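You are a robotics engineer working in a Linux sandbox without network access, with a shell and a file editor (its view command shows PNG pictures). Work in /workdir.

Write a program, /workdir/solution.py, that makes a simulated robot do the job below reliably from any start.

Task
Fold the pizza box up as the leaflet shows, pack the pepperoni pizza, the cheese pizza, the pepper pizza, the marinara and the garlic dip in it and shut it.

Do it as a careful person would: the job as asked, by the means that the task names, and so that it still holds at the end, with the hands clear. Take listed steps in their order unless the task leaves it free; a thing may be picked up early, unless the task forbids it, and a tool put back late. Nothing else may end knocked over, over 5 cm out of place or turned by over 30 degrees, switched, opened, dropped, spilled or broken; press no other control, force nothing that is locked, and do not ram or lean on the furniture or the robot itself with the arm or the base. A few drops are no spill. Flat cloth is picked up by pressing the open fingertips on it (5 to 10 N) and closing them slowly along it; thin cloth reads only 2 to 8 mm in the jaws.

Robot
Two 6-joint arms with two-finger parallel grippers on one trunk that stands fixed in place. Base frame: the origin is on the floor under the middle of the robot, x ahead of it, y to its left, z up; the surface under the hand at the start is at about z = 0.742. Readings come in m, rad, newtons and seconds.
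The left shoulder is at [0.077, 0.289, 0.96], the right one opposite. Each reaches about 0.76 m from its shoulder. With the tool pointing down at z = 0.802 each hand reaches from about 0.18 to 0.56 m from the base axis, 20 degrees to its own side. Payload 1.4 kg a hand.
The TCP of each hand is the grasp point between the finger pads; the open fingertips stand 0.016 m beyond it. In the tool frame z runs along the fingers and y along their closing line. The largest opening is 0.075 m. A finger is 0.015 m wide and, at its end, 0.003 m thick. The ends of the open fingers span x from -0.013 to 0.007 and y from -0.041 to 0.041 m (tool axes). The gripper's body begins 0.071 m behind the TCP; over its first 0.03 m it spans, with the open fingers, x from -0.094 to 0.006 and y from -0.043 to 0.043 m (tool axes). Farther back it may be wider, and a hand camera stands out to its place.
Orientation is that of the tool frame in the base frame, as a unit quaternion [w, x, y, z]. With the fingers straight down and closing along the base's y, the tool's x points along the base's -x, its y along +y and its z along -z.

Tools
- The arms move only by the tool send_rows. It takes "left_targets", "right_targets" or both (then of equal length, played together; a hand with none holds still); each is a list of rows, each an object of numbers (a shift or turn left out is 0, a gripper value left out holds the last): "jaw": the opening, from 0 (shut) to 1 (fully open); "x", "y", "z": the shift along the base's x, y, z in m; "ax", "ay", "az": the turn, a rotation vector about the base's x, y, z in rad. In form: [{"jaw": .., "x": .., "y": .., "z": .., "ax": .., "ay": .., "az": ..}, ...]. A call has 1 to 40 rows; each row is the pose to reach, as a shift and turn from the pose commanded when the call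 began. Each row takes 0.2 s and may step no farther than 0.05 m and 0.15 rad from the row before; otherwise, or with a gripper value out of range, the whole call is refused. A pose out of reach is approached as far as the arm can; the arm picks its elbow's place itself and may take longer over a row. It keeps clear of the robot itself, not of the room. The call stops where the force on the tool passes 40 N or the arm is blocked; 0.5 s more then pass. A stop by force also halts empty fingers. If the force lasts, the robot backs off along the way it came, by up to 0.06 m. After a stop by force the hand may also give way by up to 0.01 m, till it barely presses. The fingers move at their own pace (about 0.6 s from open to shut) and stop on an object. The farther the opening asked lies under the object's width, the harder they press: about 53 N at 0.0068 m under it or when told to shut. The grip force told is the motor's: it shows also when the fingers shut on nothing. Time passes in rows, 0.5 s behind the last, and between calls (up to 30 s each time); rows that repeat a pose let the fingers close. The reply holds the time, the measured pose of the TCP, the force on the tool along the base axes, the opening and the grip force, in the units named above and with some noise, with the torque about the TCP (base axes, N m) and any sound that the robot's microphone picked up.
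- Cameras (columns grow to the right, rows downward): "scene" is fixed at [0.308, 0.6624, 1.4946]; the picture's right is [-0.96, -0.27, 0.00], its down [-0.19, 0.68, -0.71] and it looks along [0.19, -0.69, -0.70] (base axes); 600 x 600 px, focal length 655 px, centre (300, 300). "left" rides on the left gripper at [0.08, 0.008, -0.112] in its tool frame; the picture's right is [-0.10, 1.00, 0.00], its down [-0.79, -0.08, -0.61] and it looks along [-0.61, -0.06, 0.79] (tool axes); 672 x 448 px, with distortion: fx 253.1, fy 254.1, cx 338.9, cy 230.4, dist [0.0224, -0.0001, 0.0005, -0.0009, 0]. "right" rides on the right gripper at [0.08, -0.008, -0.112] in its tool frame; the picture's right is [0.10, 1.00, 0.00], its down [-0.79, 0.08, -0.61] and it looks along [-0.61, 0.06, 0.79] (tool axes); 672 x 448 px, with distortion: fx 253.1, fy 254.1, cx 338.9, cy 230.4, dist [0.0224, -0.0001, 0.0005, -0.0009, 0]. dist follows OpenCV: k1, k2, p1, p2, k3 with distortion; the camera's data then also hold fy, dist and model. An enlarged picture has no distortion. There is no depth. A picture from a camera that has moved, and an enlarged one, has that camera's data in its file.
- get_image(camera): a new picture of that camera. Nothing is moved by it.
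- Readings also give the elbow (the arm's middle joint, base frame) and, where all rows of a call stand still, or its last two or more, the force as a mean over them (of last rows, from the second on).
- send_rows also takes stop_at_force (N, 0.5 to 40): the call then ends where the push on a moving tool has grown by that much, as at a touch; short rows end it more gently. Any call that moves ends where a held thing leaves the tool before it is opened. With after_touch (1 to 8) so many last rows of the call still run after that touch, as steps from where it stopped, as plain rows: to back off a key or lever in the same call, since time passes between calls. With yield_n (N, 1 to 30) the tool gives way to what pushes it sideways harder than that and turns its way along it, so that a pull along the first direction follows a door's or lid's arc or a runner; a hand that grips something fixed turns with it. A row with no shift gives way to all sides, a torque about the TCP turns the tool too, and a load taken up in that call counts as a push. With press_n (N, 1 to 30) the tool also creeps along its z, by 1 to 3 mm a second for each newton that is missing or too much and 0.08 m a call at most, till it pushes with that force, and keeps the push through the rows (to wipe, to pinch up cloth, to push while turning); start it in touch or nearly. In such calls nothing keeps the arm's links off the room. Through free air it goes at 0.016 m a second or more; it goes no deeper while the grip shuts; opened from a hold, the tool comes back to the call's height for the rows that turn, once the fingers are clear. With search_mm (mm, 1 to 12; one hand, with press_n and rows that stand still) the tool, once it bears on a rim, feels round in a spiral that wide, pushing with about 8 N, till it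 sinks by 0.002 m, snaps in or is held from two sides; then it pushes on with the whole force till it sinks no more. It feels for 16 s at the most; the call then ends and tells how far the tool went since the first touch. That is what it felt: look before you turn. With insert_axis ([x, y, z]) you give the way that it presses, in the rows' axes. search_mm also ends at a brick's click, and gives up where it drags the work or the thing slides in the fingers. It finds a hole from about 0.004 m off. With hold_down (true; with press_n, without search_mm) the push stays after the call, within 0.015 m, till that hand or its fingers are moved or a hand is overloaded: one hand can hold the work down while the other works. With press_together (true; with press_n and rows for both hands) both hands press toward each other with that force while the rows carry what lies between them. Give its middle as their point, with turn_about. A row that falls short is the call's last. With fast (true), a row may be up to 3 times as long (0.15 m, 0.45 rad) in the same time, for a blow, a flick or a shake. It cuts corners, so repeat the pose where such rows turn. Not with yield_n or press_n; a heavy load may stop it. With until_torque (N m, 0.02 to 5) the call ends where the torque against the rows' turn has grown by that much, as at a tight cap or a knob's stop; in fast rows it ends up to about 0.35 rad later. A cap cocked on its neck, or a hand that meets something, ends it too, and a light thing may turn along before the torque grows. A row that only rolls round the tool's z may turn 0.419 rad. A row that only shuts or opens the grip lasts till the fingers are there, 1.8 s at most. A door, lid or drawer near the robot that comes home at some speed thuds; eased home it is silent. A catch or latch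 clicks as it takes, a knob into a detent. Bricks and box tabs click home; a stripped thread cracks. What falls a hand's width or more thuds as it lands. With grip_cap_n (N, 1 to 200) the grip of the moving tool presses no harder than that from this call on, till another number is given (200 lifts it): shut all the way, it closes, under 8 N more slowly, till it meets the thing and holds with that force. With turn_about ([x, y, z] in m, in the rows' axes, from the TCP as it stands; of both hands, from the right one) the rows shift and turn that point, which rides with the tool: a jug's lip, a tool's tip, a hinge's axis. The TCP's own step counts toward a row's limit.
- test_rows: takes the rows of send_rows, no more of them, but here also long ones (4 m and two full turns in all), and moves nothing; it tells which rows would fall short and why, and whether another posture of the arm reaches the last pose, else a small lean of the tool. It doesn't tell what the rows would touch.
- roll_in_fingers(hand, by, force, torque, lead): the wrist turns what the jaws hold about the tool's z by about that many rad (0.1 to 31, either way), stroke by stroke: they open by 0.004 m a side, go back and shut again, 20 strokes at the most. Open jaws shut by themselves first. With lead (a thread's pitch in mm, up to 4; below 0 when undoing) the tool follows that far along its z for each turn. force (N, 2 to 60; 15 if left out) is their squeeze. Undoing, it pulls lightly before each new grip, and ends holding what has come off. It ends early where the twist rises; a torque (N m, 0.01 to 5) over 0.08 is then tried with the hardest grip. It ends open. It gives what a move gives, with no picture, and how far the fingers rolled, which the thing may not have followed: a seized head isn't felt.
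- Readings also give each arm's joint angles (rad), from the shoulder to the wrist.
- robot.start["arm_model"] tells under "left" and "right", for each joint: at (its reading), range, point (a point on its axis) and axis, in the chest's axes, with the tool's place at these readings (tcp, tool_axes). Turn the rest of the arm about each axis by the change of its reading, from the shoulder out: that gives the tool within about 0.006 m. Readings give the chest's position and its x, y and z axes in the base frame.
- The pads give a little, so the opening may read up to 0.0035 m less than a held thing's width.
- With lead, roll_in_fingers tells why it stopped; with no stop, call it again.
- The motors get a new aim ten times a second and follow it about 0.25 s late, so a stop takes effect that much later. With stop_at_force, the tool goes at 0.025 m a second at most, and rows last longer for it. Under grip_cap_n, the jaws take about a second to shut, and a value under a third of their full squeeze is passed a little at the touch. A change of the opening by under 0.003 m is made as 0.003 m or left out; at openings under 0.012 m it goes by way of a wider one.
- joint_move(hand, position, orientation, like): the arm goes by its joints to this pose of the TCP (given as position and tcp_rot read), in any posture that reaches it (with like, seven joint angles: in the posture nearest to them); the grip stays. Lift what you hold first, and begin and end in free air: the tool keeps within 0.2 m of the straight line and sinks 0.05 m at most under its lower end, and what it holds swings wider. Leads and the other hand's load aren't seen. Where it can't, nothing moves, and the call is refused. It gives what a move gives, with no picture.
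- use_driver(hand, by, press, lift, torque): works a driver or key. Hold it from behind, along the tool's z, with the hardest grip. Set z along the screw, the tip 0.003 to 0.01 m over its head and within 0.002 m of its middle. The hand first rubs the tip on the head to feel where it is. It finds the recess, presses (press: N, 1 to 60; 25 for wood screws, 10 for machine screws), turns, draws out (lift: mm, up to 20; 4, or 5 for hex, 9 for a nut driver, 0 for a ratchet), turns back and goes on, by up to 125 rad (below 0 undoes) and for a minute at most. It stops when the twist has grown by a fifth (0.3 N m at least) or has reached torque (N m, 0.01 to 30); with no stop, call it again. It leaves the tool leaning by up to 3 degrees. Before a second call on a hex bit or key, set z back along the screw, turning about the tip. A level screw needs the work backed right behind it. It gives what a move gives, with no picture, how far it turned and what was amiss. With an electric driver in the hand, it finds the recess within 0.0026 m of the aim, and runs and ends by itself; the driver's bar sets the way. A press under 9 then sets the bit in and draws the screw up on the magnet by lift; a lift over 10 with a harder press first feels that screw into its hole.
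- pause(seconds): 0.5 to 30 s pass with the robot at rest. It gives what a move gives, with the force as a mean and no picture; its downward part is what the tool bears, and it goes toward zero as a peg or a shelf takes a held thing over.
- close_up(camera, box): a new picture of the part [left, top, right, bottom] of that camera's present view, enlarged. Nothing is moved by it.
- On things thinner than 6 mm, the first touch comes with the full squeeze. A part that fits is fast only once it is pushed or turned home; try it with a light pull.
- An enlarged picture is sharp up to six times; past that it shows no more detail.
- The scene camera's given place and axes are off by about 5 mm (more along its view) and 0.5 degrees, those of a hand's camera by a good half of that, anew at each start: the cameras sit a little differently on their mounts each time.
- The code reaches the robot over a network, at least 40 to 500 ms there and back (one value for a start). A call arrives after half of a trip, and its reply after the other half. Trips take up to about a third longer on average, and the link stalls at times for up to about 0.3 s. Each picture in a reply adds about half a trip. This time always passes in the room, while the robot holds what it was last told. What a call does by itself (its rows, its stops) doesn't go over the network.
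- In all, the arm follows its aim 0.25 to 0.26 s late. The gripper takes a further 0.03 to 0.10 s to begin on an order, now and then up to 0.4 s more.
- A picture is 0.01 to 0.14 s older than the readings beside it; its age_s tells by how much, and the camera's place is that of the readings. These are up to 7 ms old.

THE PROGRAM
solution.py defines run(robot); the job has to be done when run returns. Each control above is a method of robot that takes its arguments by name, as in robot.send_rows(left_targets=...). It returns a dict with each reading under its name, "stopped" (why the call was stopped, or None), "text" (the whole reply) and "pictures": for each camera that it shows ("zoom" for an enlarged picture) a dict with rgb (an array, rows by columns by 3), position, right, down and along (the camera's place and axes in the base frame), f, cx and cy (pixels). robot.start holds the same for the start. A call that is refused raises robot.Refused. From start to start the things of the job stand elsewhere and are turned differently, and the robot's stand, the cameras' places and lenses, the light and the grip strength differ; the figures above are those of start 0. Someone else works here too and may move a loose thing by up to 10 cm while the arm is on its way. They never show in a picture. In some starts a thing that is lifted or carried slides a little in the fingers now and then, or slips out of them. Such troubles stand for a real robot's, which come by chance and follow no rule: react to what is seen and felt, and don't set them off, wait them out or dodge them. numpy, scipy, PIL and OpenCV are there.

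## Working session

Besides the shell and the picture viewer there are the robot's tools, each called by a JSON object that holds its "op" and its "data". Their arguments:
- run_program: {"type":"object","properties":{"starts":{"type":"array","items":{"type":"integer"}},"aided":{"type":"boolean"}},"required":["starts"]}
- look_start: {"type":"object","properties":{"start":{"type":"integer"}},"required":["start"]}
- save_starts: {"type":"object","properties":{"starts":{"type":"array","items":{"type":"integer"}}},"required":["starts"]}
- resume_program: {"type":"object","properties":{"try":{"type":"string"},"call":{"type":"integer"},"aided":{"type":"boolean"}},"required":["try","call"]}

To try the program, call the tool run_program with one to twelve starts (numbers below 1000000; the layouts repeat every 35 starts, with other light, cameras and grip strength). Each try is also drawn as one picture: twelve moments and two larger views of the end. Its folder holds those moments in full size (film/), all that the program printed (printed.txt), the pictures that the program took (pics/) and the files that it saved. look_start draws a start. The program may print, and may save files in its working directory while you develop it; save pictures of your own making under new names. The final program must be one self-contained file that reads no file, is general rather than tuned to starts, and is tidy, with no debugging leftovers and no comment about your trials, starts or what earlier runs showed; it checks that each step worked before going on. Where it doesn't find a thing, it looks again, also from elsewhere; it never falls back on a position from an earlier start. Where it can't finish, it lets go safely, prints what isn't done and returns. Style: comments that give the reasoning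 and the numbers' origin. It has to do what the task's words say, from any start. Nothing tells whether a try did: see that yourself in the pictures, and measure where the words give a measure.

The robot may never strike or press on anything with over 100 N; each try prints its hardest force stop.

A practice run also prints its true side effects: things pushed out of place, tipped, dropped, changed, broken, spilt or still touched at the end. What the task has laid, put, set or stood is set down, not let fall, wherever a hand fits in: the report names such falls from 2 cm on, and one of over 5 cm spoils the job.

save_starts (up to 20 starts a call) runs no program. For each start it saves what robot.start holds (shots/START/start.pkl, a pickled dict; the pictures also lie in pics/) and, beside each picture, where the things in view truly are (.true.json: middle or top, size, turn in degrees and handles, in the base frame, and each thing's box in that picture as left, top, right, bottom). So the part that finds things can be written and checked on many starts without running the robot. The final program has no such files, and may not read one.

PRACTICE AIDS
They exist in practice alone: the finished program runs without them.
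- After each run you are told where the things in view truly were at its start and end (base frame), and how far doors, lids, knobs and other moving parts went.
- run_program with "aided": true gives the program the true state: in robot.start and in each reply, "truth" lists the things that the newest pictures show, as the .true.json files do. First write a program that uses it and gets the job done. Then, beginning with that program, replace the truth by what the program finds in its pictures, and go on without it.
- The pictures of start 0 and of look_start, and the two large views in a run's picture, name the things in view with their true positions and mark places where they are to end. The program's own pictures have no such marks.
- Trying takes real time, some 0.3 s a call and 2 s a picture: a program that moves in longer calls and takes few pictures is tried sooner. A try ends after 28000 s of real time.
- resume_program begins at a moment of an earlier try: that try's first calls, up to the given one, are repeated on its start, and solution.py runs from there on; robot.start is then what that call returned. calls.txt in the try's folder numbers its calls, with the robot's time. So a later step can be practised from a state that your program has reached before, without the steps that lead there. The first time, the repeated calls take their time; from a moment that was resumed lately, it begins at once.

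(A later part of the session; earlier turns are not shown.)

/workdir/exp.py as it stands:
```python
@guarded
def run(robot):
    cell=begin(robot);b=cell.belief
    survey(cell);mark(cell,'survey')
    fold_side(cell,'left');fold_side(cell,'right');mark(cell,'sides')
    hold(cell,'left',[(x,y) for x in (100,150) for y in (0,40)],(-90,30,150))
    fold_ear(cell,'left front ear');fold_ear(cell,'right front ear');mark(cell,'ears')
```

```bash
cd /workdir && ./last
```

```text
runs/019_start10
  look 000_scene q=0.98 E [ 383.  -153.4  736.8   -3.4]  T box=(381 -158 737 y-4 t0)
  look 003_left q=0.96 E [ 380.8 -156.6  738.1   -3.3]  T box=(381 -158 737 y-4 t0)
  look 005_left q=0.98 E [ 382.7 -154.4  737.    -3.4]  T box=(381 -158 737 y-4 t0)
  look 007_left q=0.93 E [ 384.6 -151.7  737.6   -3.6]  T box=(381 -158 737 y-4 t0)
  look 010_right q=0.98 E [ 382.3 -152.6  736.8   -3.7]  T box=(381 -158 737 y-4 t0)
  look 012_right q=0.98 E [ 381.4 -153.3  737.4   -3.7]  T box=(381 -158 737 y-4 t0)
  look 014_right q=0.97 E [ 380.6 -154.4  738.1   -3.6]  T box=(381 -158 737 y-4 t0)
MARK survey call 15 t 36.60
chose prise_path ('left', np.float64(49.69999999999999), 40, 0, 0, 0)
  look 017_right q=0.98 E [ 380.9 -155.   736.9   -3.6]  T box=(381 -158 737 y-4 t0)
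#19 caught r tip [  1.2 110.8  -2.3] err [ 1.2  5.7 -1. ] F [ 0.9  2.4 21.3] gap 59.5/11 T box=(381 -156 737 y-4 t0)
#20 lifted r tip [-3.9 99.1 14.2] err [-3.9  3.5 -6.1] F [ 0.3  6.1 22.9] gap 49.9/6 T L=47 box=(381 -159 737 y-4 t0)
  look 022_right q=0.97 E [ 381.9 -159.4  737.    -3.2] L=22 T L=20 box=(381 -163 737 y-3 t0)
chose fold_path ('left', Grip(along=0, radius=np.float64(49.69999999999999), slant=0, flip=0, depth=np.float64(16.58741311457148), skew=np.float64(60.037960700437424)), 138, 88, {})
  look 024_right q=0.97 E [ 381.5 -159.3  737.    -3.1] L=21 T L=20 box=(381 -163 737 y-3 t0)
#27 upright r tip [-1.4 91.  34.7] err [-1.4 -5.6  1.9] F [ 0.7 -0.1  4.1] gap 2.5/25 T L=78 box=(380 -170 737 y-3 t0)
#28 over r tip [-0.  66.5 25. ] err [-0.  -0.4  2.8] F [-0.6  0.8  2.6] gap 2.4/24 T L=136 box=(383 -162 737 y-3 t0)
  look 031_right q=0.98 E [ 383.2 -159.2  736.8   -3.3] L=81 T L=81 box=(383 -164 737 y-3 t0)
  plan right cost 20.0 in 0.2s {}
chose prise_path ('right', np.float64(49.69999999999999), 40, 0, 0, 180)
  look 033_right q=0.98 E [ 383.9 -160.5  736.6   -3.5] L=81 T box=(383 -164 737 y-3 t0)
#35 caught r tip [   3.  -111.2   -1.9] err [ 3.  -6.1 -0.6] F [-0.1 -1.  24.2] gap 57.0/13 T box=(383 -163 737 y-3 t0)
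#36 lifted r tip [  4.5 -93.3   7.9] err [  4.5   2.2 -12.3] F [ 1.   1.8 20.6] gap 26.0/0 T R=20 box=(384 -157 737 y-4 t0)
  look 038_right q=0.97 E [ 384.1 -152.3  736.5   -3.8] L=81 R=20 T R=18 box=(383 -155 737 y-4 t0)
  plan right cost 12.6 in 0.7s {}
chose fold_path ('right', Grip(along=0, radius=np.float64(49.69999999999999), slant=0, flip=180, depth=np.float64(15.014733250807936), skew=np.float64(61.97996216298071)), 138, 88, {})
  look 040_right q=0.95 E [ 384.4 -152.   736.4   -4. ] L=81 R=18 T R=18 box=(383 -155 737 y-4 t0)
#43 upright r tip [  0.4 -93.1  36.9] err [0.4 4.5 2.8] F [ 1.4  0.  -0.2] gap 2.5/22 T R=75 box=(384 -149 738 y-4 t1)
#44 over r tip [  0.5 -63.7  25.7] err [0.5 2.1 2.5] F [-2.1 -1.6  2.2] gap 2.4/21 T R=135 box=(385 -152 737 y-4 t0)
  look 047_right q=0.92 E [ 384.7 -150.2  736.3   -3.9] L=81 R=79 T L=81 R=81 box=(384 -153 737 y-4 t0)
MARK sides call 48 t 163.50
~~~^^^^^^^^^^^^^^^^^^^^^^^^^
  File "solution.py", line 1120, in fold
    near, upright, over, leave = reach_for(cell, "right", options, touching=[name])
                                 ~~~~~~~~~^^^^^^^^^^^^^^^^^^^^^^^^^^^^^^^^^^^^^^^^^
  File "solution.py", line 1042, in reach_for
    make = Planner(cell, hand, touching).best((dislike, flat(make), make) for dislike, make in options)
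  File "solution.py", line 1216, in _best2
    t=_time.process_time();r=_best(self,*a,**k);t=_time.process_time()-t
                             ~~~~~^^^^^^^^^^^^^
  File "solution.py", line 872, in best
    raise Trouble(f"the {self.hand} arm can't get there")
<run_path>.Trouble: the right arm can't get there

0
```

```bash
cd /workdir && wc -l src/*.py exp.py && cat mk last
```

```text
   79 src/01_geom.py
  119 src/02_box.py
   62 src/03_arm.py
   82 src/04_solids.py
   74 src/05_view.py
  270 src/06_belief.py
   42 src/07_find.py
  237 src/08_motion.py
  192 src/09_fold.py
   68 src/dev.py
    7 exp.py
 1232 total
#!/bin/bash
# mk exp.py : builds a development solution.py
cd /workdir; cat src/[0-9]*.py src/dev.py ${1:-exp.py} > solution.py; python3 -c "import ast;ast.parse(open('solution.py').read())"
#!/bin/bash
# last [cols scale glob...] : prints the newest run's log and makes v/m.png
cd /workdir; d=$(ls -dt runs/* | head -1); echo $d; grep -v "^out of reach" $d/log.txt | cut -c1-200 | head -${N:-70}; grep -c "^out of reach" $d/log.txt; cat $d/printed.txt; rm -f v/m.png
if [ -n "$1" ]; then c=$1; s=$2; shift 2; python3 tools/mont.py v/m.png $c $s $(for g in "$@"; do ls $d/$g; done); fi
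```

```bash
cd /workdir && cat src/01_geom.py src/02_box.py src/03_arm.py src/04_solids.py
```

```text
import itertools
import re
from collections import namedtuple
from functools import partial

import cv2
import numpy as np
from scipy.ndimage import map_coordinates
from scipy.spatial import ConvexHull, cKDTree
from scipy.spatial.transform import Rotation

# Lengths are in millimetres and angles in degrees throughout, except for joint angles and
# rotation vectors (rad). Poses are 4 x 4 matrices. Only the calls to the robot use metres.

HANDS = ("left", "right")


def turn(vector):
    return Rotation.from_rotvec(vector).as_matrix()


def rotvec(matrix):
    return Rotation.from_matrix(matrix).as_rotvec()


def rx(degrees):
    return turn([np.radians(degrees), 0, 0])


def ry(degrees):
    return turn([0, np.radians(degrees), 0])


def rz(degrees):
    return turn([0, 0, np.radians(degrees)])


def sin(degrees):
    return np.sin(np.radians(degrees))


def cos(degrees):
    return np.cos(np.radians(degrees))


def unit(vector):
    vector = np.asarray(vector, float)
    return vector / np.maximum(np.linalg.norm(vector, axis=-1, keepdims=True), 1e-9)


def pose(position=(0, 0, 0), rotation=np.eye(3)):
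    matrix = np.eye(4)
    matrix[:3, :3], matrix[:3, 3] = rotation, position
    return matrix


def inverse(matrix):
    return pose(-matrix[:3, 3] @ matrix[:3, :3], matrix[:3, :3].T)


def apply(matrix, points):
    return np.asarray(points, float) @ matrix[:3, :3].T + matrix[:3, 3]


def about(point, vector):
    """The turn by a rotation vector about an axis through a point."""
    rotation = turn(vector)
    return pose(point - rotation @ point, rotation)


def between(first, last, share):
    swing = rotvec(last[:3, :3] @ first[:3, :3].T)
    return pose(first[:3, 3] + share * (last[:3, 3] - first[:3, 3]), turn(share * swing) @ first[:3, :3])


def read_pose(reading, hand):
    w, x, y, z = reading[hand + "_tcp_rot"]
    return pose(1000 * np.array(reading[hand + "_position"]), Rotation.from_quat([x, y, z, w]).as_matrix())


# ---------------------------------------------------------------------------------------------
# The box. Its frame lies in the middle of the base, half way through the card, with x toward
# the lid and y to the left. The outlines are those of the flat blank, measured from above.
# ---------------------------------------------------------------------------------------------

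CARD = 3.0
HALF_X, HALF_Y = 76.5, 91.5    # the creases round the base
WALL = 49.5                    # from a wall's crease to its upper edge
EAR_X = 73.5                   # the ears' creases


def mirrored(half):
    return half + [(x, -y) for x, y in reversed(half)]


def blank_panels():
    """name: (parent, a point of the crease, the crease's axis, convex outline)."""
    panels = {
        "base": (None, (0, 0), (0, 0), mirrored([(76.5, 91.5), (-76.5, 91.5)])),
        "front": ("base", (-76.5, 0), (0, 1), mirrored([(-76.5, 93.2), (-125.8, 93.2)])),
        "top": ("front", (-125.8, 0), (0, 1), mirrored([(-125.8, 89), (-132.5, 89)])),
        "inner": ("top", (-132.5, 0), (0, 1), mirrored([(-132.5, 89), (-179.3, 86)])),
        "back": ("base", (76.5, 0), (0, -1), mirrored([(126, 92), (76.5, 92)])),
        "lid": ("back", (126, 0), (0, -1), mirrored([(270, 88), (126, 88)])),
        "lip": ("lid", (270, 0), (0, -1), mirrored([(313, 70.5), (270, 83.3)])),
    }
    for side, s in (("left", 1), ("right", -1)):
        ear = [(73.5, 95.3), (132, 95.3), (132, 129.2), (112, 139.2), (73.5, 139.2)]
        flap = [(134, 88), (136, 96.5), (141, 104), (149.5, 111.7), (163, 120.6), (179, 128.7),
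                (248.5, 128.7), (265.5, 88)]
        panels[side] = ("base", (0, s * 91.5), (s, 0),
                        [(75, s * 91.5), (75, s * 141.2), (-75, s * 141.2), (-75, s * 91.5)])
        panels[side + " back ear"] = (side, (73.5, 0), (0, -1), [(x, s * y) for x, y in ear])
        panels[side + " front ear"] = (side, (-73.5, 0), (0, 1), [(-x, s * y) for x, y in ear])
        panels[side + " flap"] = ("lid", (0, s * 86.7), (s, 0), [(x, s * y) for x, y in flap])
    return panels


PANELS = blank_panels()
CREASES = [name for name in PANELS if name != "base"]


def panel_poses(angles):
    """For each panel, the motion that takes it from the flat blank to the folded box."""
    poses = {"base": np.eye(4)}
    for name in CREASES:
        parent, point, axis, _ = PANELS[name]
        poses[name] = poses[parent] @ about(np.r_[point, 0.0], np.radians(angles[name]) * np.r_[axis, 0.0])
    return poses


def sides_of(outline):
    """Start, end and outward normal of each side of a convex outline."""
    start = np.array(outline, float)
    end = np.roll(start, -1, 0)
    normal = unit((end - start)[:, ::-1] * [1, -1])
    normal *= np.sign(np.sum(normal * (start - start.mean(0)), 1))[:, None]
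    return start, end, normal


PANEL_SIDES = {name: sides_of(panel[3]) for name, panel in PANELS.items()}


def outside(name, points):
    """How far points of the blank's plane lie outside a panel (below 0 inside it)."""
    start, _, normal = PANEL_SIDES[name]
    return (points[..., :2] @ normal.T - np.sum(start * normal, 1)).max(-1)


def cut_edges(spacing=4.0):
    """Points along the blank's cut edges: their panel, place and outward normal."""
    found = []
    for name in PANELS:
        sides = list(zip(*PANEL_SIDES[name]))
        for s in (1, -1):
            if name == "base":
                start, end, normal = sides_of([(-72, s * 32), (-67.3, s * 32), (-67.3, s * 69), (-72, s * 69)])
                sides += zip(start, end, -normal)
        for start, end, normal in sides:
            count = max(1, int(np.linalg.norm(end - start) / spacing))
            for share in (np.arange(count) + 0.5) / count:
                point = start + share * (end - start)
                if any(outside(other, point + 0.5 * normal) < 0 for other in PANELS if other != name):
                    continue
                if name == "inner" and normal[0] < -0.9 and 33 < abs(point[1]) < 68:
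                    point = point + 3 * normal    # the two tabs
                found.append((list(PANELS).index(name), np.r_[point, 0], np.r_[normal, 0]))
    return [np.array(column) for column in zip(*found)]


EDGE_PANEL, EDGE_POINT, EDGE_NORMAL = cut_edges()


def carries(crease, panel):
    return panel is not None and (panel == crease or carries(crease, PANELS[panel][0]))


CARRIES = np.array([[carries(crease, panel) for panel in PANELS] for crease in PANELS])

def carried_edges(*creases):
    """Which edge points move with any of these creases."""
    return CARRIES[[list(PANELS).index(name) for name in creases]].any(0)[EDGE_PANEL]


def crease_frame(name, along=0.0):
    """A frame of the flat blank on a crease, by its panel's middle: x along it, y into the panel."""
    _, point, axis, outline = PANELS[name]
    x = np.r_[axis, 0.0]
    ends = np.array(outline) @ axis
    return pose(np.r_[point, 0] + x * (along + (ends.min() + ends.max()) / 2), np.c_[x, np.cross((0, 0, 1), x), (0, 0, 1)])


def width_of(name):
    """From a panel's crease to its far edge."""
    outline = np.array(PANELS[name][3])
    return apply(inverse(crease_frame(name)), np.c_[outline, np.zeros(len(outline))])[:, 1].max()


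# ---------------------------------------------------------------------------------------------
# The arms: a turning base, three parallel hinges, and two wrist joints whose axes meet.
# ---------------------------------------------------------------------------------------------

TIP = np.array([1.0, 0.0, 16.0])    # the middle of the fingertips' ends, in the tool frame


class Chain:
    """One arm's kinematics, from the robot's own description."""

    def __init__(self, start, hand):
        model = start["arm_model"][hand]
        real = [i for i, axis in enumerate(model["axis"]) if any(axis)]
        chest = pose(1000 * np.array(start["chest position"]), np.array(start["chest axes"]).T)
        self.limits = np.array(model["range"])[real]
        self.points = apply(chest, 1000 * np.array(model["point"])[real])
        self.axes = unit(np.array(model["axis"])[real] @ chest[:3, :3].T)
        self.tool = chest @ pose(1000 * np.array(model["tcp"]), turn(rotvec(np.array(model["tool_axes"]).T)))
        # With all joints at zero the arm stands straight up and its axes lie along the base's.
        self.tool, self.points, axes = self.forward(-np.array(model["at"])[real])
        self.axes, self.tool[:3, :3] = axes.round(), self.tool[:3, :3].round()
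        self.wrist = apply(inverse(self.tool), [self.points[5, 0], self.points[0, 1], self.points[5, 2]])

    def forward(self, joints):
        """The tool's pose, and a point and the direction of each joint's axis."""
        moved, points, axes = np.eye(4), [], []
        for point, axis, rotation in zip(self.points, self.axes, turn(self.axes * joints[:, None])):
            points.append(apply(moved, point))
            axes.append(moved[:3, :3] @ axis)
            moved = moved @ pose(point - rotation @ point, rotation)
        return moved @ self.tool, np.array(points), np.array(axes)

    def solve(self, tool):
        """Joint angles for a tool pose, elbow up. Beyond its reach the elbow comes out bent backward."""
        wrist = apply(tool, self.wrist) - self.points[0]
        bearing = np.arctan2(wrist[1], wrist[0])
        rotation = turn([0, 0, -bearing]) @ tool[:3, :3] @ self.tool[:3, :3].T
        pointing = rotation @ self.tool[:3, 2]
        pitch = np.arctan2(pointing[0], pointing[2]) % (2 * np.pi)
        swing = np.arccos(np.clip(pointing @ self.tool[:3, 2], -1, 1))
        rest = turn(-swing * self.axes[4]) @ turn([0, -pitch, 0]) @ rotation
        # In the arm's plane, as complex numbers: the real part is up, the imaginary part outward.
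        places = (self.points - self.points[0]) @ [1j, 0, 1]
        upper, fore = places[2] - places[1], places[3] - places[2]
        goal = wrist[2] + 1j * np.hypot(*wrist[:2]) - (places[5] - places[3]) * np.exp(1j * pitch) - places[1]
        stretch = (abs(goal) ** 2 - abs(upper) ** 2 - abs(fore) ** 2) / (2 * abs(upper * fore))
        elbow = (np.arccos(max(stretch, -1)) if stretch < 1 else -np.arccosh(stretch)) - np.angle(fore / upper)
        shoulder = np.angle(goal / (upper + fore * np.exp(1j * elbow)))
        return np.array([bearing * self.axes[0, 2], shoulder, elbow, pitch - shoulder - elbow, swing,
                         np.arctan2(rest[0, 2], rest[0, 0])])

    def within(self, joints):
        low, high = self.limits.T + [[0.01], [-0.01]]
        low[2] = np.radians(20)
        return np.clip(joints, low, high)

    def room(self, joints):
        """Degrees left before a joint's end, or before the elbow is straight (at 14 degrees)."""
        return min(np.degrees(min((joints - self.limits[:, 0]).min(), (self.limits[:, 1] - joints).min())),
                   (np.degrees(joints[2]) - 14) / 3)



# ---------------------------------------------------------------------------------------------
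# Convex solids, to tell what a camera can see and what a hand would meet.
# ---------------------------------------------------------------------------------------------

def solid(corners):
    """The planes (n, d) of the corners' hull: n . x + d < 0 inside."""
    return np.unique(ConvexHull(corners).equations.round(5), axis=0)


def lofted(*layers):
    """Corners in the tool frame, from layers (height over the fingertips, x from, to, y from, to)."""
    return np.array([(x, y, TIP[2] - h) for h, x0, x1, y0, y1 in layers for x in (x0, x1) for y in (y0, y1)])


# The gripper as measured in pictures from the side. A finger is a triangular plate: its edge on
# the camera's side is straight, the other slants at 45 degrees.
FINGER_PARTS = [lofted((0, -4.5, 6.5, 0, 2.2), (28, -32, 7, 0, 6.8)),
                lofted((28, -32, 7, 0, 6.8), (55, -62, 7, 1, 18.5)),
                lofted((55, -62, 7, 1, 18.5), (66, -94, 7, 2, 23.5), (83, -94, 7, 2, 23.5))]
HAND_PARTS = [lofted((77, -94, 7, -43, 43), (105, -94, 7, -43, 43)),
              lofted((105, -72, -16, -28, 28), (210, -72, -16, -28, 28)),
              lofted((133, -16, 75, -12, 12), (143, -16, 75, -12, 12)),
              lofted((123, 72, 100, -20, 20), (153, 72, 100, -20, 20))]
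FINGER_SOLIDS = {s: [solid(part * [1, s, 1]) for part in FINGER_PARTS] for s in (1, -1)}
HAND_SOLIDS = [solid(part) for part in HAND_PARTS]
PANEL_SOLIDS = [solid([(x, y, z) for x, y in panel[3] for z in (-CARD / 2, CARD / 2)]) for panel in PANELS.values()]


def wireframe(parts, spacing=14):
    """Points along the edges of eight-cornered parts."""
    return np.unique(np.vstack([np.linspace(part[i], part[i | bit], 2 + int(np.linalg.norm(part[i] - part[i | bit]) / spacing))
                                for part in parts for i in range(8) for bit in (1, 2, 4)]).round(2), axis=0)


FINGER_POINTS, HAND_POINTS = wireframe(FINGER_PARTS), wireframe(HAND_PARTS, 25)


def hand_points(gap):
    finger = FINGER_POINTS + (0, gap / 2, 0)
    return np.r_[finger, finger * (1, -1, 1), HAND_POINTS]


def block(low, high):
    return np.c_[np.r_[np.eye(3), -np.eye(3)], np.r_[-np.asarray(high, float), low]]


def hand_solids(tool, gap, with_camera=True):
    """(pose, planes) of a gripper's parts."""
    parts = [(tool @ pose((0, s * gap / 2, 0)), planes) for s in (1, -1) for planes in FINGER_SOLIDS[s]]
    return parts + [(tool, planes) for planes in HAND_SOLIDS[:4 if with_camera else 2]]


def link_solids(points, axes):
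    """(pose, planes) of square beams round an arm's links and its wrist motor."""
    wrist = points[5] + axes[5] * ((points[4] - points[5]) @ axes[5])
    parts = []
    for first, last, across in ((points[1], points[2], axes[1]), (points[2], points[3], axes[1]),
                                (points[3], wrist, axes[1]), (wrist, wrist + 60 * unit(points[4] - wrist), axes[1])):
        along = unit(last - first)
        frame = pose(first, np.c_[along, across, np.cross(along, across)])
        parts.append((frame, block((-40, -42, -42), (np.linalg.norm(last - first) + 40, 42, 42))))
    return parts


def hides(frame, planes, eye, points, margin):
    """Which of the lines from the eye to the points pass through a solid grown by a margin."""
    normals = planes[:, :3] @ frame[:3, :3].T
    gap = (eye - frame[:3, 3]) @ normals.T + planes[:, 3] - margin
    rate = (points - eye) @ normals.T
    crossing = -gap / np.where(np.abs(rate) < 1e-9, 1e-9, rate)
    enter = np.where(rate <= -1e-9, crossing, 0).max(1, initial=0)
    leave = np.where(rate > -1e-9, crossing, 1).min(1, initial=1)
    return enter < leave

def distance_to(solids):
    """A function that tells how near any of its points comes to any of the (pose, planes)."""
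    planes = np.vstack([planes @ inverse(frame) for frame, planes in solids])
    firsts = np.cumsum([0] + [len(planes) for _, planes in solids[:-1]])
    return lambda points: np.maximum.reduceat(points @ planes[:, :3].T + planes[:, 3], firsts, axis=1).min()
```

```bash
cd /workdir && cat src/05_view.py src/06_belief.py src/07_find.py
```

```text
# ---------------------------------------------------------------------------------------------
# Pictures.
# ---------------------------------------------------------------------------------------------

class View:
    """A picture with its lens, its stated pose and its edges."""

    NORMAL_WEIGHT = 20.0    # a radian between two edges counts as so many pixels

    def __init__(self, camera, picture):
        self.camera = camera
        self.rgb = np.asarray(picture["rgb"])
        self.size = np.array(self.rgb.shape[1::-1])
        self.focal = np.array([picture["f"], picture.get("fy", picture["f"])])
        self.centre = np.array([picture["cx"], picture["cy"]]) - 0.5
        self.distortion = picture.get("dist", [0] * 5)
        axes = np.c_[picture["right"], picture["down"], picture["along"]]
        self.stated = pose(1000 * np.array(picture["position"]), turn(rotvec(axes)))
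        self.find_edges()

    def project(self, points):
        """Pixels of points in the camera's frame."""
        flat = points[..., :2] / np.maximum(points[..., 2:], 1)
        radius2 = np.minimum(np.sum(flat ** 2, -1, keepdims=True), 4)
        k1, k2, p1, p2, _ = self.distortion
        skew = np.array([p2, p1])
        bent = flat * (1 + k1 * radius2 + k2 * radius2 ** 2 + 2 * (flat @ skew)[..., None]) + radius2 * skew
        return bent * self.focal + self.centre

    def within(self, pixels, margin=3):
        return np.all((pixels > margin) & (pixels < self.size - 1 - margin), -1)

    def find_edges(self):
        """Edges with normals that point off the card.

        The darkest colour channel, less the excess of green, is high on white card and low on
        the table, on the card's brown cut faces and on anything coloured.
        """
        image = cv2.GaussianBlur(self.rgb.astype(np.float32), (0, 0), 0.8)
        green = np.maximum(image[..., 1] - (image[..., 0] + image[..., 2]) / 2, 0)
        white = np.log(np.maximum(image.min(2) - green, 0) + 60)
        gx, gy = cv2.Sobel(white, -1, 1, 0) / 8, cv2.Sobel(white, -1, 0, 1) / 8
        rows, columns = np.nonzero(cv2.Canny(np.int16(gx * 1e4), np.int16(gy * 1e4), 120, 240, L2gradient=True))
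        normals = -unit(np.c_[gx[rows, columns], gy[rows, columns]])
        pixels = np.c_[columns, rows].astype(float)
        before, peak, after = (map_coordinates(np.hypot(gx, gy), (pixels + k * normals).T[::-1], order=1,
                                               mode="nearest") for k in (-1, 0, 1))
        offset = 0.5 * (before - after) / np.minimum(before - 2 * peak + after, -1e-6)
        self.edges = pixels + normals * np.clip(offset, -0.7, 0.7)[:, None]
        self.tree = cKDTree(np.c_[self.edges, self.NORMAL_WEIGHT * normals])

    def nearest(self, pixels, normals, reach):
        """Distance across to the nearest edge of like direction, and whether one is in reach."""
        normals = np.broadcast_to(normals, pixels.shape)
        distance, index = self.tree.query(np.concatenate([pixels, self.NORMAL_WEIGHT * normals], -1),
                                          distance_upper_bound=reach)
        found = np.isfinite(distance)
        across = np.sum((self.edges[np.where(found, index, 0)] - pixels) * normals, -1)
        return np.where(found, across, 0), found

    def fingertip(self, guess):
        """The top of the dark finger that rises to about this pixel, or None."""
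        half, zoom = 22, 4
        patch = cv2.getRectSubPix(self.rgb.max(2), (2 * half + 1, 2 * half + 1), tuple(map(float, guess)))
        patch = cv2.resize(patch, None, fx=zoom, fy=zoom, interpolation=cv2.INTER_CUBIC)
        dark, light = np.percentile(patch[-zoom * 3:], 10), np.percentile(patch[:zoom * half], 40)
        _, labels = cv2.connectedComponents(np.uint8(patch < (dark + light) / 2))
        rows, columns = np.nonzero(labels == labels[-1, np.argmin(patch[-1])])
        if light < dark + 40 or rows.min() < zoom:
            return None
        top = np.array([columns[rows < rows.min() + 1.5 * zoom].mean() + 0.5, rows.min()])
        return guess + top / zoom - 0.5 - half


# ---------------------------------------------------------------------------------------------
# One Kalman filter for the box's pose, its crease angles, and the errors of arms and cameras.
# The box itself is the calibration target: every picture of it also tells where that hand is.
# ---------------------------------------------------------------------------------------------

def small_motion(values):
    """The pose for a shift (mm) and a rotation vector (degrees)."""
    return pose(values[:3], turn(np.radians(values[3:])))


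def twists(frame):
    """(velocity at the origin, spin) for a mm along, and a degree about, each axis of a frame."""
    axes = frame[:3, :3].T
    return np.r_[np.c_[axes, np.zeros((3, 3))], hinge_twists(frame[:3, 3], axes)]


def hinge_twists(points, axes):
    return np.radians(np.c_[np.cross(points, axes), axes])


class Belief:
    # Standard deviations (mm, degrees) before anything has been seen, after the robot's data.
    # "play" is what the model leaves out; it is drawn anew for each picture.
    ARM_SPREAD = {"joints": [1.2, 1.2, 1.2, 3, 2, 2], "foot": [8, 4, 3, 0.8, 0.8, 0.1],
                  "mount": [3, 3, 3, 0.3, 0.3, 0.3], "play": [0.5, 0.5, 0.5, 0.2, 0.2, 0.2]}
    WRIST_SAG = 0.0075    # degrees that the wrist's hinge gives per mm of the hand's overhang

    def __init__(self, start, chains):
        self.chains, self.reading = chains, start
        spread = {"box": [15, 15, 8, 0.01, 0.01, 3], "scene": [5, 5, 10, 0.5, 0.5, 0.5]}
        spread.update({name: [0.01] for name in CREASES})
        spread.update({(hand, name): values for hand in HANDS for name, values in self.ARM_SPREAD.items()})
        ends = np.cumsum([len(values) for values in spread.values()])
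        self.part = {name: np.arange(end - len(values), end) for (name, values), end in zip(spread.items(), ends)}
        self.state = np.zeros(ends[-1])
        self.covariance = np.diag(np.concatenate(list(spread.values())) ** 2.0)

    def __getitem__(self, name):
        values = self.state[self.part[name]]
        return values if len(values) > 1 else values[0]

    def spread(self, name):
        return np.sqrt(self.covariance[self.part[name], self.part[name]]).squeeze()

    def loosen(self, name, spread):
        self.covariance[self.part[name], self.part[name]] += np.square(spread)

    def assume(self, name, value, spread):
        """Forget what was known about a part of the state."""
        self.state[self.part[name]] = value
        self.covariance[self.part[name]] = self.covariance[:, self.part[name]] = 0
        self.loosen(name, spread)

    def vague(self):
        return [name for name in CREASES if self.spread(name) > 8]

    def box_may_slide(self, distance):
        self.loosen("box", [distance, distance, 0, 0, 0, distance / 2])

    @property
    def box(self):
        x, y, z, roll, pitch, yaw = self["box"]
        return pose((x, y, z), turn(np.radians([roll, pitch, 0])) @ rz(yaw))

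    @property
    def angles(self):
        return {name: self[name] for name in CREASES}

    def joints(self, hand):
        return self.chains[hand].solve(read_pose(self.reading, hand))    # finer than their own readings

    def gap(self, hand):
        return 1000 * self.reading[hand + "_finger_gap"]

    def offsets(self, hand, joints):
        """By how much the joints truly stand beyond their readings."""
        offsets = self[hand, "joints"]
        offsets[3] += self.WRIST_SAG * (74 + 56 * np.sin(joints[4])) * np.sin(joints[1:4].sum())
        return np.radians(offsets)

    def foot(self, hand):
        """The motion that takes an arm's base from its stated pose to its true one."""
        point = self.chains[hand].points[0]
        return pose(point) @ small_motion(self[hand, "foot"]) @ pose(-point)

    def tool_at(self, hand, joints):
        """The tool's true pose at these joint readings."""
        return self.foot(hand) @ self.chains[hand].forward(joints + self.offsets(hand, joints))[0]

    def joints_for(self, hand, tool):
        joints = self.chains[hand].solve(inverse(self.foot(hand)) @ tool)
        return joints - self.offsets(hand, joints - self.offsets(hand, joints))

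    def tool(self, hand):
        return self.tool_at(hand, self.joints(hand))

    def camera(self, view):
        """The true pose of a view's camera, and its twist for each entry of the state."""
        slopes, hand = np.zeros((len(self.state), 6)), view.camera
        if hand == "scene":
            slopes[self.part["scene"]] = twists(view.stated)
            return view.stated @ small_motion(self["scene"]), slopes
        tool = self.tool(hand) @ small_motion(self[hand, "play"])
        camera = tool @ self.mount(view)
        _, points, axes = self.chains[hand].forward(self.joints(hand))
        for name, rows in (("joints", hinge_twists(points, axes)), ("foot", twists(pose(points[0]))),
                           ("mount", twists(camera)), ("play", twists(tool))):
            slopes[self.part[hand, name]] = rows
        return camera, slopes

    def mount(self, view):
        return inverse(read_pose(self.reading, view.camera)) @ view.stated @ small_motion(self[view.camera, "mount"])

    def measure(self, slopes, errors, spread):
        gain = self.covariance @ slopes.T @ np.linalg.inv(slopes @ self.covariance @ slopes.T
                                                          + spread ** 2 * np.eye(len(errors)))
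        self.state = self.state + gain @ errors
        self.covariance = self.covariance - gain @ slopes @ self.covariance

    def see_fingertips(self, view):
        """Find a hand camera's mount from its own fingertips. Tells whether they were seen."""
        apex = self.gap(view.camera) / 2 + 1.7    # half a fingertip's thickness outside the gap
        tips = apply(inverse(self.mount(view)), [(6, apex, 15.5), (6, -apex, 15.5)])
        expected = view.project(tips)
        seen = [view.fingertip(pixel) for pixel in expected]
        if any(pixel is None for pixel in seen):
            return False
        slopes, errors = np.zeros((4, len(self.state))), (seen - expected).ravel()
        slopes[:, self.part[view.camera, "mount"]] = np.transpose(
            [(view.project(apply(small_motion(-0.1 * step), tips)) - expected).ravel() / 0.1 for step in np.eye(6)])
        if errors @ np.linalg.solve(slopes @ self.covariance @ slopes.T + 0.25 * np.eye(4), errors) > 20:
            return False
        self.measure(slopes, errors, 0.5)
        return True

    def arm_solids(self, hand):
        links = link_solids(*self.chains[hand].forward(self.joints(hand))[1:])
        return hand_solids(self.tool(hand), self.gap(hand)) + links

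    def robot_solids(self, camera):
        """The parts of the robot that may hide things from a camera."""
        solids = [(np.eye(4), block((-200, -400, 745), (145, 400, 865)))]
        for hand in HANDS:
            solids += hand_solids(self.tool(hand), self.gap(hand), False) if hand == camera else self.arm_solids(hand)
        return solids

    def outline(self, view, index, solids=None):
        """These points of the cut edges as a view should show them; with solids, only the visible ones."""
        camera, slopes = self.camera(view)
        eye, to_camera, box = camera[:3, 3], inverse(camera), self.box
        frames = box @ np.array(list(panel_poses(self.angles).values()))
        frame = frames[EDGE_PANEL[index]]
        points = np.einsum("nij,nj->ni", frame[:, :3, :3], EDGE_POINT[index]) + frame[:, :3, 3]
        outward = np.einsum("nij,nj->ni", frame[:, :3, :3], EDGE_NORMAL[index])
        facing = np.sum(unit(eye - points) * frame[:, :3, 2], 1)
        face = frame[:, :3, 2] * np.sign(facing)[:, None]
        points = points + face * CARD / 2    # the rim of the face that is turned to the camera
        local = apply(to_camera, points)
        pixels = view.project(local)
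        along = view.project(apply(to_camera, points + np.cross(face, outward))) - pixels
        normals = unit(along[:, ::-1] * [-1, 1])
        keep = np.ones(len(index), bool)
        if solids is not None:
            keep = (local[:, 2] > 25) & view.within(pixels)
            lifted = points + 0.3 * face + 0.3 * outward
            for blocker, planes, margin in ([(*pair, 0) for pair in zip(frames, PANEL_SOLIDS)]
                                            + [(*pair, 3) for pair in solids]):
                keep[keep] = ~hides(blocker, planes, eye, lifted[keep], margin)
        return Outline(index[keep], points[keep], local[keep], pixels[keep], normals[keep],
                       np.minimum(np.linalg.norm(along[keep], axis=1), 1), camera, slopes, frames)

    def edge_slopes(self, view, line):
        """Pixels that each edge point moves across its edge, per unit of each entry of the state."""
        gradient = np.transpose([np.sum((view.project(line.local + 0.1 * step) - line.pixels) * line.normals, 1) / 0.1
                                 for step in np.eye(3)]) @ line.camera[:3, :3].T
        wrench = np.c_[gradient, np.cross(line.points, gradient)]
        slopes = -wrench @ line.slopes.T
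        slopes[:, self.part["box"]] = wrench @ twists(pose(self["box"][:3])).T
        for number, (name, (_, point, axis, _)) in enumerate(PANELS.items()):
            if name != "base":
                frame = line.frames[number]
                twist = hinge_twists(apply(frame, [(*point, 0)]), [frame[:3, :3] @ (*axis, 0)])
                slopes[:, self.part[name]] = wrench @ twist.T * CARRIES[number, EDGE_PANEL[line.index]][:, None]
        return slopes

    def support(self, view, line, blur=1.5):
        """For each edge point, from 0 to 1, how well the picture bears it out."""
        across, found = view.nearest(line.pixels, line.normals, 2 * blur + 4)
        return found * np.exp(-0.5 * (across / blur) ** 2)

    def evidence(self, view, line, blur=1.5):
        """Edges that are seen count for a pose, those that are missing count against it."""
        return np.sum(line.weights * (self.support(view, line, blur) - 0.3))

    def sweep_crease(self, view, name, solids):
        """Try a crease at all angles, with a mild liking for the expected one, and keep the best."""
        expected, spread, scores = self[name], self.spread(name), {}
        for angle in range(-9, 150, 3):
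            self.state[self.part[name]] = angle
            line = self.outline(view, np.flatnonzero(carried_edges(name)), solids)
            scores[angle] = self.evidence(view, line, 3) - abs(angle - expected) / spread
        self.state[self.part[name]] = max(scores, key=scores.get)

    def refine(self, view, edges, prior, stiffness, solids):
        """Draw the state onto the picture's edges, by Gauss-Newton steps that trust ever less."""
        for round_, blur in enumerate((8, 5, 3, 2, 1.5, 1.2, 1.2)):
            line = self.outline(view, edges, solids) if round_ in (0, 3, 5) else self.outline(view, line.index)
            across, found = view.nearest(line.pixels, line.normals, 2.5 * blur + 4)
            # Neighbouring points err together, so each counts as if it were 1.5 px off at least.
            weights = line.weights * found / (1 + (across / blur) ** 2) ** 2 / max(blur, 1.5) ** 2
            slopes = self.edge_slopes(view, line)
            information = stiffness + slopes.T @ (slopes * weights[:, None])
            self.state = self.state + np.linalg.solve(
                information, slopes.T @ (weights * across) - stiffness @ (self.state - prior))
        change = self.state - prior
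        score = self.evidence(view, self.outline(view, edges, solids)) - 0.5 * change @ stiffness @ change
        return score, self.state, information

    def see_box(self, view):
        """Take a picture in. Returns the share of the expected edges that it shows.

        First the parts of the box whose shape is known are fitted. Then each crease whose angle
        is vague is sought by itself; it stays vague unless its own edges are plainly seen.
        """
        for hand in HANDS:
            self.assume((hand, "play"), 0, self.ARM_SPREAD["play"])
        prior, stiffness = self.state.copy(), np.linalg.inv(self.covariance)
        solids = self.robot_solids(view.camera)
        vague = self.vague()
        edges = np.flatnonzero(~carried_edges(*vague))
        line = self.outline(view, edges, solids)
        if line.weights.sum() < 10:
            return 0.0
        # Edges only draw from nearby, so start from the most promising of many random states too.
        draws = np.random.default_rng(0).standard_normal((600, len(prior))) @ np.linalg.cholesky(self.covariance).T
        for name in vague:
            draws[:, self.part[name]] = 0
        some = slice(None, None, 1 + len(line.index) // 120)
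        shifts = draws @ self.edge_slopes(view, line)[some].T
        across, found = view.nearest(line.pixels[some] + shifts[..., None] * line.normals[some], line.normals[some], 12)
        promise = (found * np.exp(-0.5 * (across / 5) ** 2)) @ line.weights[some]
        results = []
        for self.state in [prior, *(prior + draws[np.argsort(-promise)[:3]])]:
            results.append(self.refine(view, edges, prior, stiffness, solids))
        _, self.state, information = max(results, key=lambda result: result[0])
        line = self.outline(view, edges, solids)
        share = line.weights @ self.support(view, line) / max(line.weights.sum(), 10)
        if share < 0.4:
            self.state = prior
            return share
        for name in list(vague):
            others = [other for other in vague if other != name]
            if any(carries(other, name) for other in others):
                continue
            before = self.state.copy()
            self.sweep_crease(view, name, solids)
            _, _, sharper = self.refine(view, np.flatnonzero(~carried_edges(*others)), prior, stiffness, solids)
            own = self.outline(view, np.flatnonzero(carried_edges(name) & ~carried_edges(*others)), solids)
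            if own.weights @ (self.support(view, own) - 0.45) > 2:
                vague, information = others, sharper
            else:
                self.state = before
        self.covariance = np.linalg.inv(information)
        self.covariance = (self.covariance + self.covariance.T) / 2
        return share


Outline = namedtuple("Outline", "index points local pixels normals weights camera slopes frames")


# ---------------------------------------------------------------------------------------------
# Finding things on the table, in pictures redrawn as seen from above.
# ---------------------------------------------------------------------------------------------

def from_above(belief, view, xs, ys, height):
    """A view's colours over a level grid (rows along x), and where the robot doesn't hide them."""
    camera, _ = belief.camera(view)
    points = np.stack([*np.meshgrid(xs, ys, indexing="ij"), np.full((len(xs), len(ys)), height)], -1)
    local = apply(inverse(camera), points)
    pixels = view.project(local).astype(np.float32)
    coarse = points[::3, ::3]
    hidden = np.zeros(coarse.shape[:2], np.uint8)
    for frame, planes in belief.robot_solids(view.camera):
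        hidden |= hides(frame, planes, camera[:3, 3], coarse.reshape(-1, 3), 3).reshape(hidden.shape)
    hidden = np.repeat(np.repeat(hidden, 3, 0), 3, 1)[:len(xs), :len(ys)]
    colours = cv2.remap(view.rgb, pixels, None, cv2.INTER_LINEAR).astype(np.float32)
    return colours, view.within(pixels) & (local[..., 2] > 25) & (hidden == 0)


def find_blank(belief, view):
    """Rough x, y and yaw of the flat blank: the best match of its shape with what is white."""
    step = 3.0
    xs, ys = np.arange(-50, 1000, step), np.arange(-600, 400, step)
    colours, seen = from_above(belief, view, xs, ys, belief["box"][2])
    green = colours[..., 1] - (colours[..., 0] + colours[..., 2]) / 2
    table = seen & (green > 0.06 * colours[..., 1]) & (colours[..., 1] >= colours[..., 0])
    level = np.median(colours[table].min(1)) if table.any() else 120
    white = seen & ~table & (colours.min(2) > level) & (colours.min(2) > 0.75 * colours.max(2))
    evidence = np.float32(white) - np.float32(seen & ~white) * np.where(table, 1, 0.3).astype(np.float32)
    origin, best = np.array([90, 90]), (-np.inf,)
    for yaw in range(-30, 31, 2):
        shape = np.zeros((215, 180), np.uint8)
        for _, _, _, outline in PANELS.values():
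            corners = np.array(outline) @ rz(yaw)[:2, :2].T / step + origin
            cv2.fillConvexPoly(shape, np.int32(corners[:, ::-1].round()), 1)
        # Card inside the outline and none in a band of 2 cm round it.
        template = 2 * np.float32(shape) - cv2.dilate(shape, np.ones((15, 15)))
        _, score, _, (column, row) = cv2.minMaxLoc(cv2.matchTemplate(evidence, template, cv2.TM_CCORR))
        best = max(best, (score, xs[row + origin[0]], ys[column + origin[1]], yaw))
    return best[1:]
```

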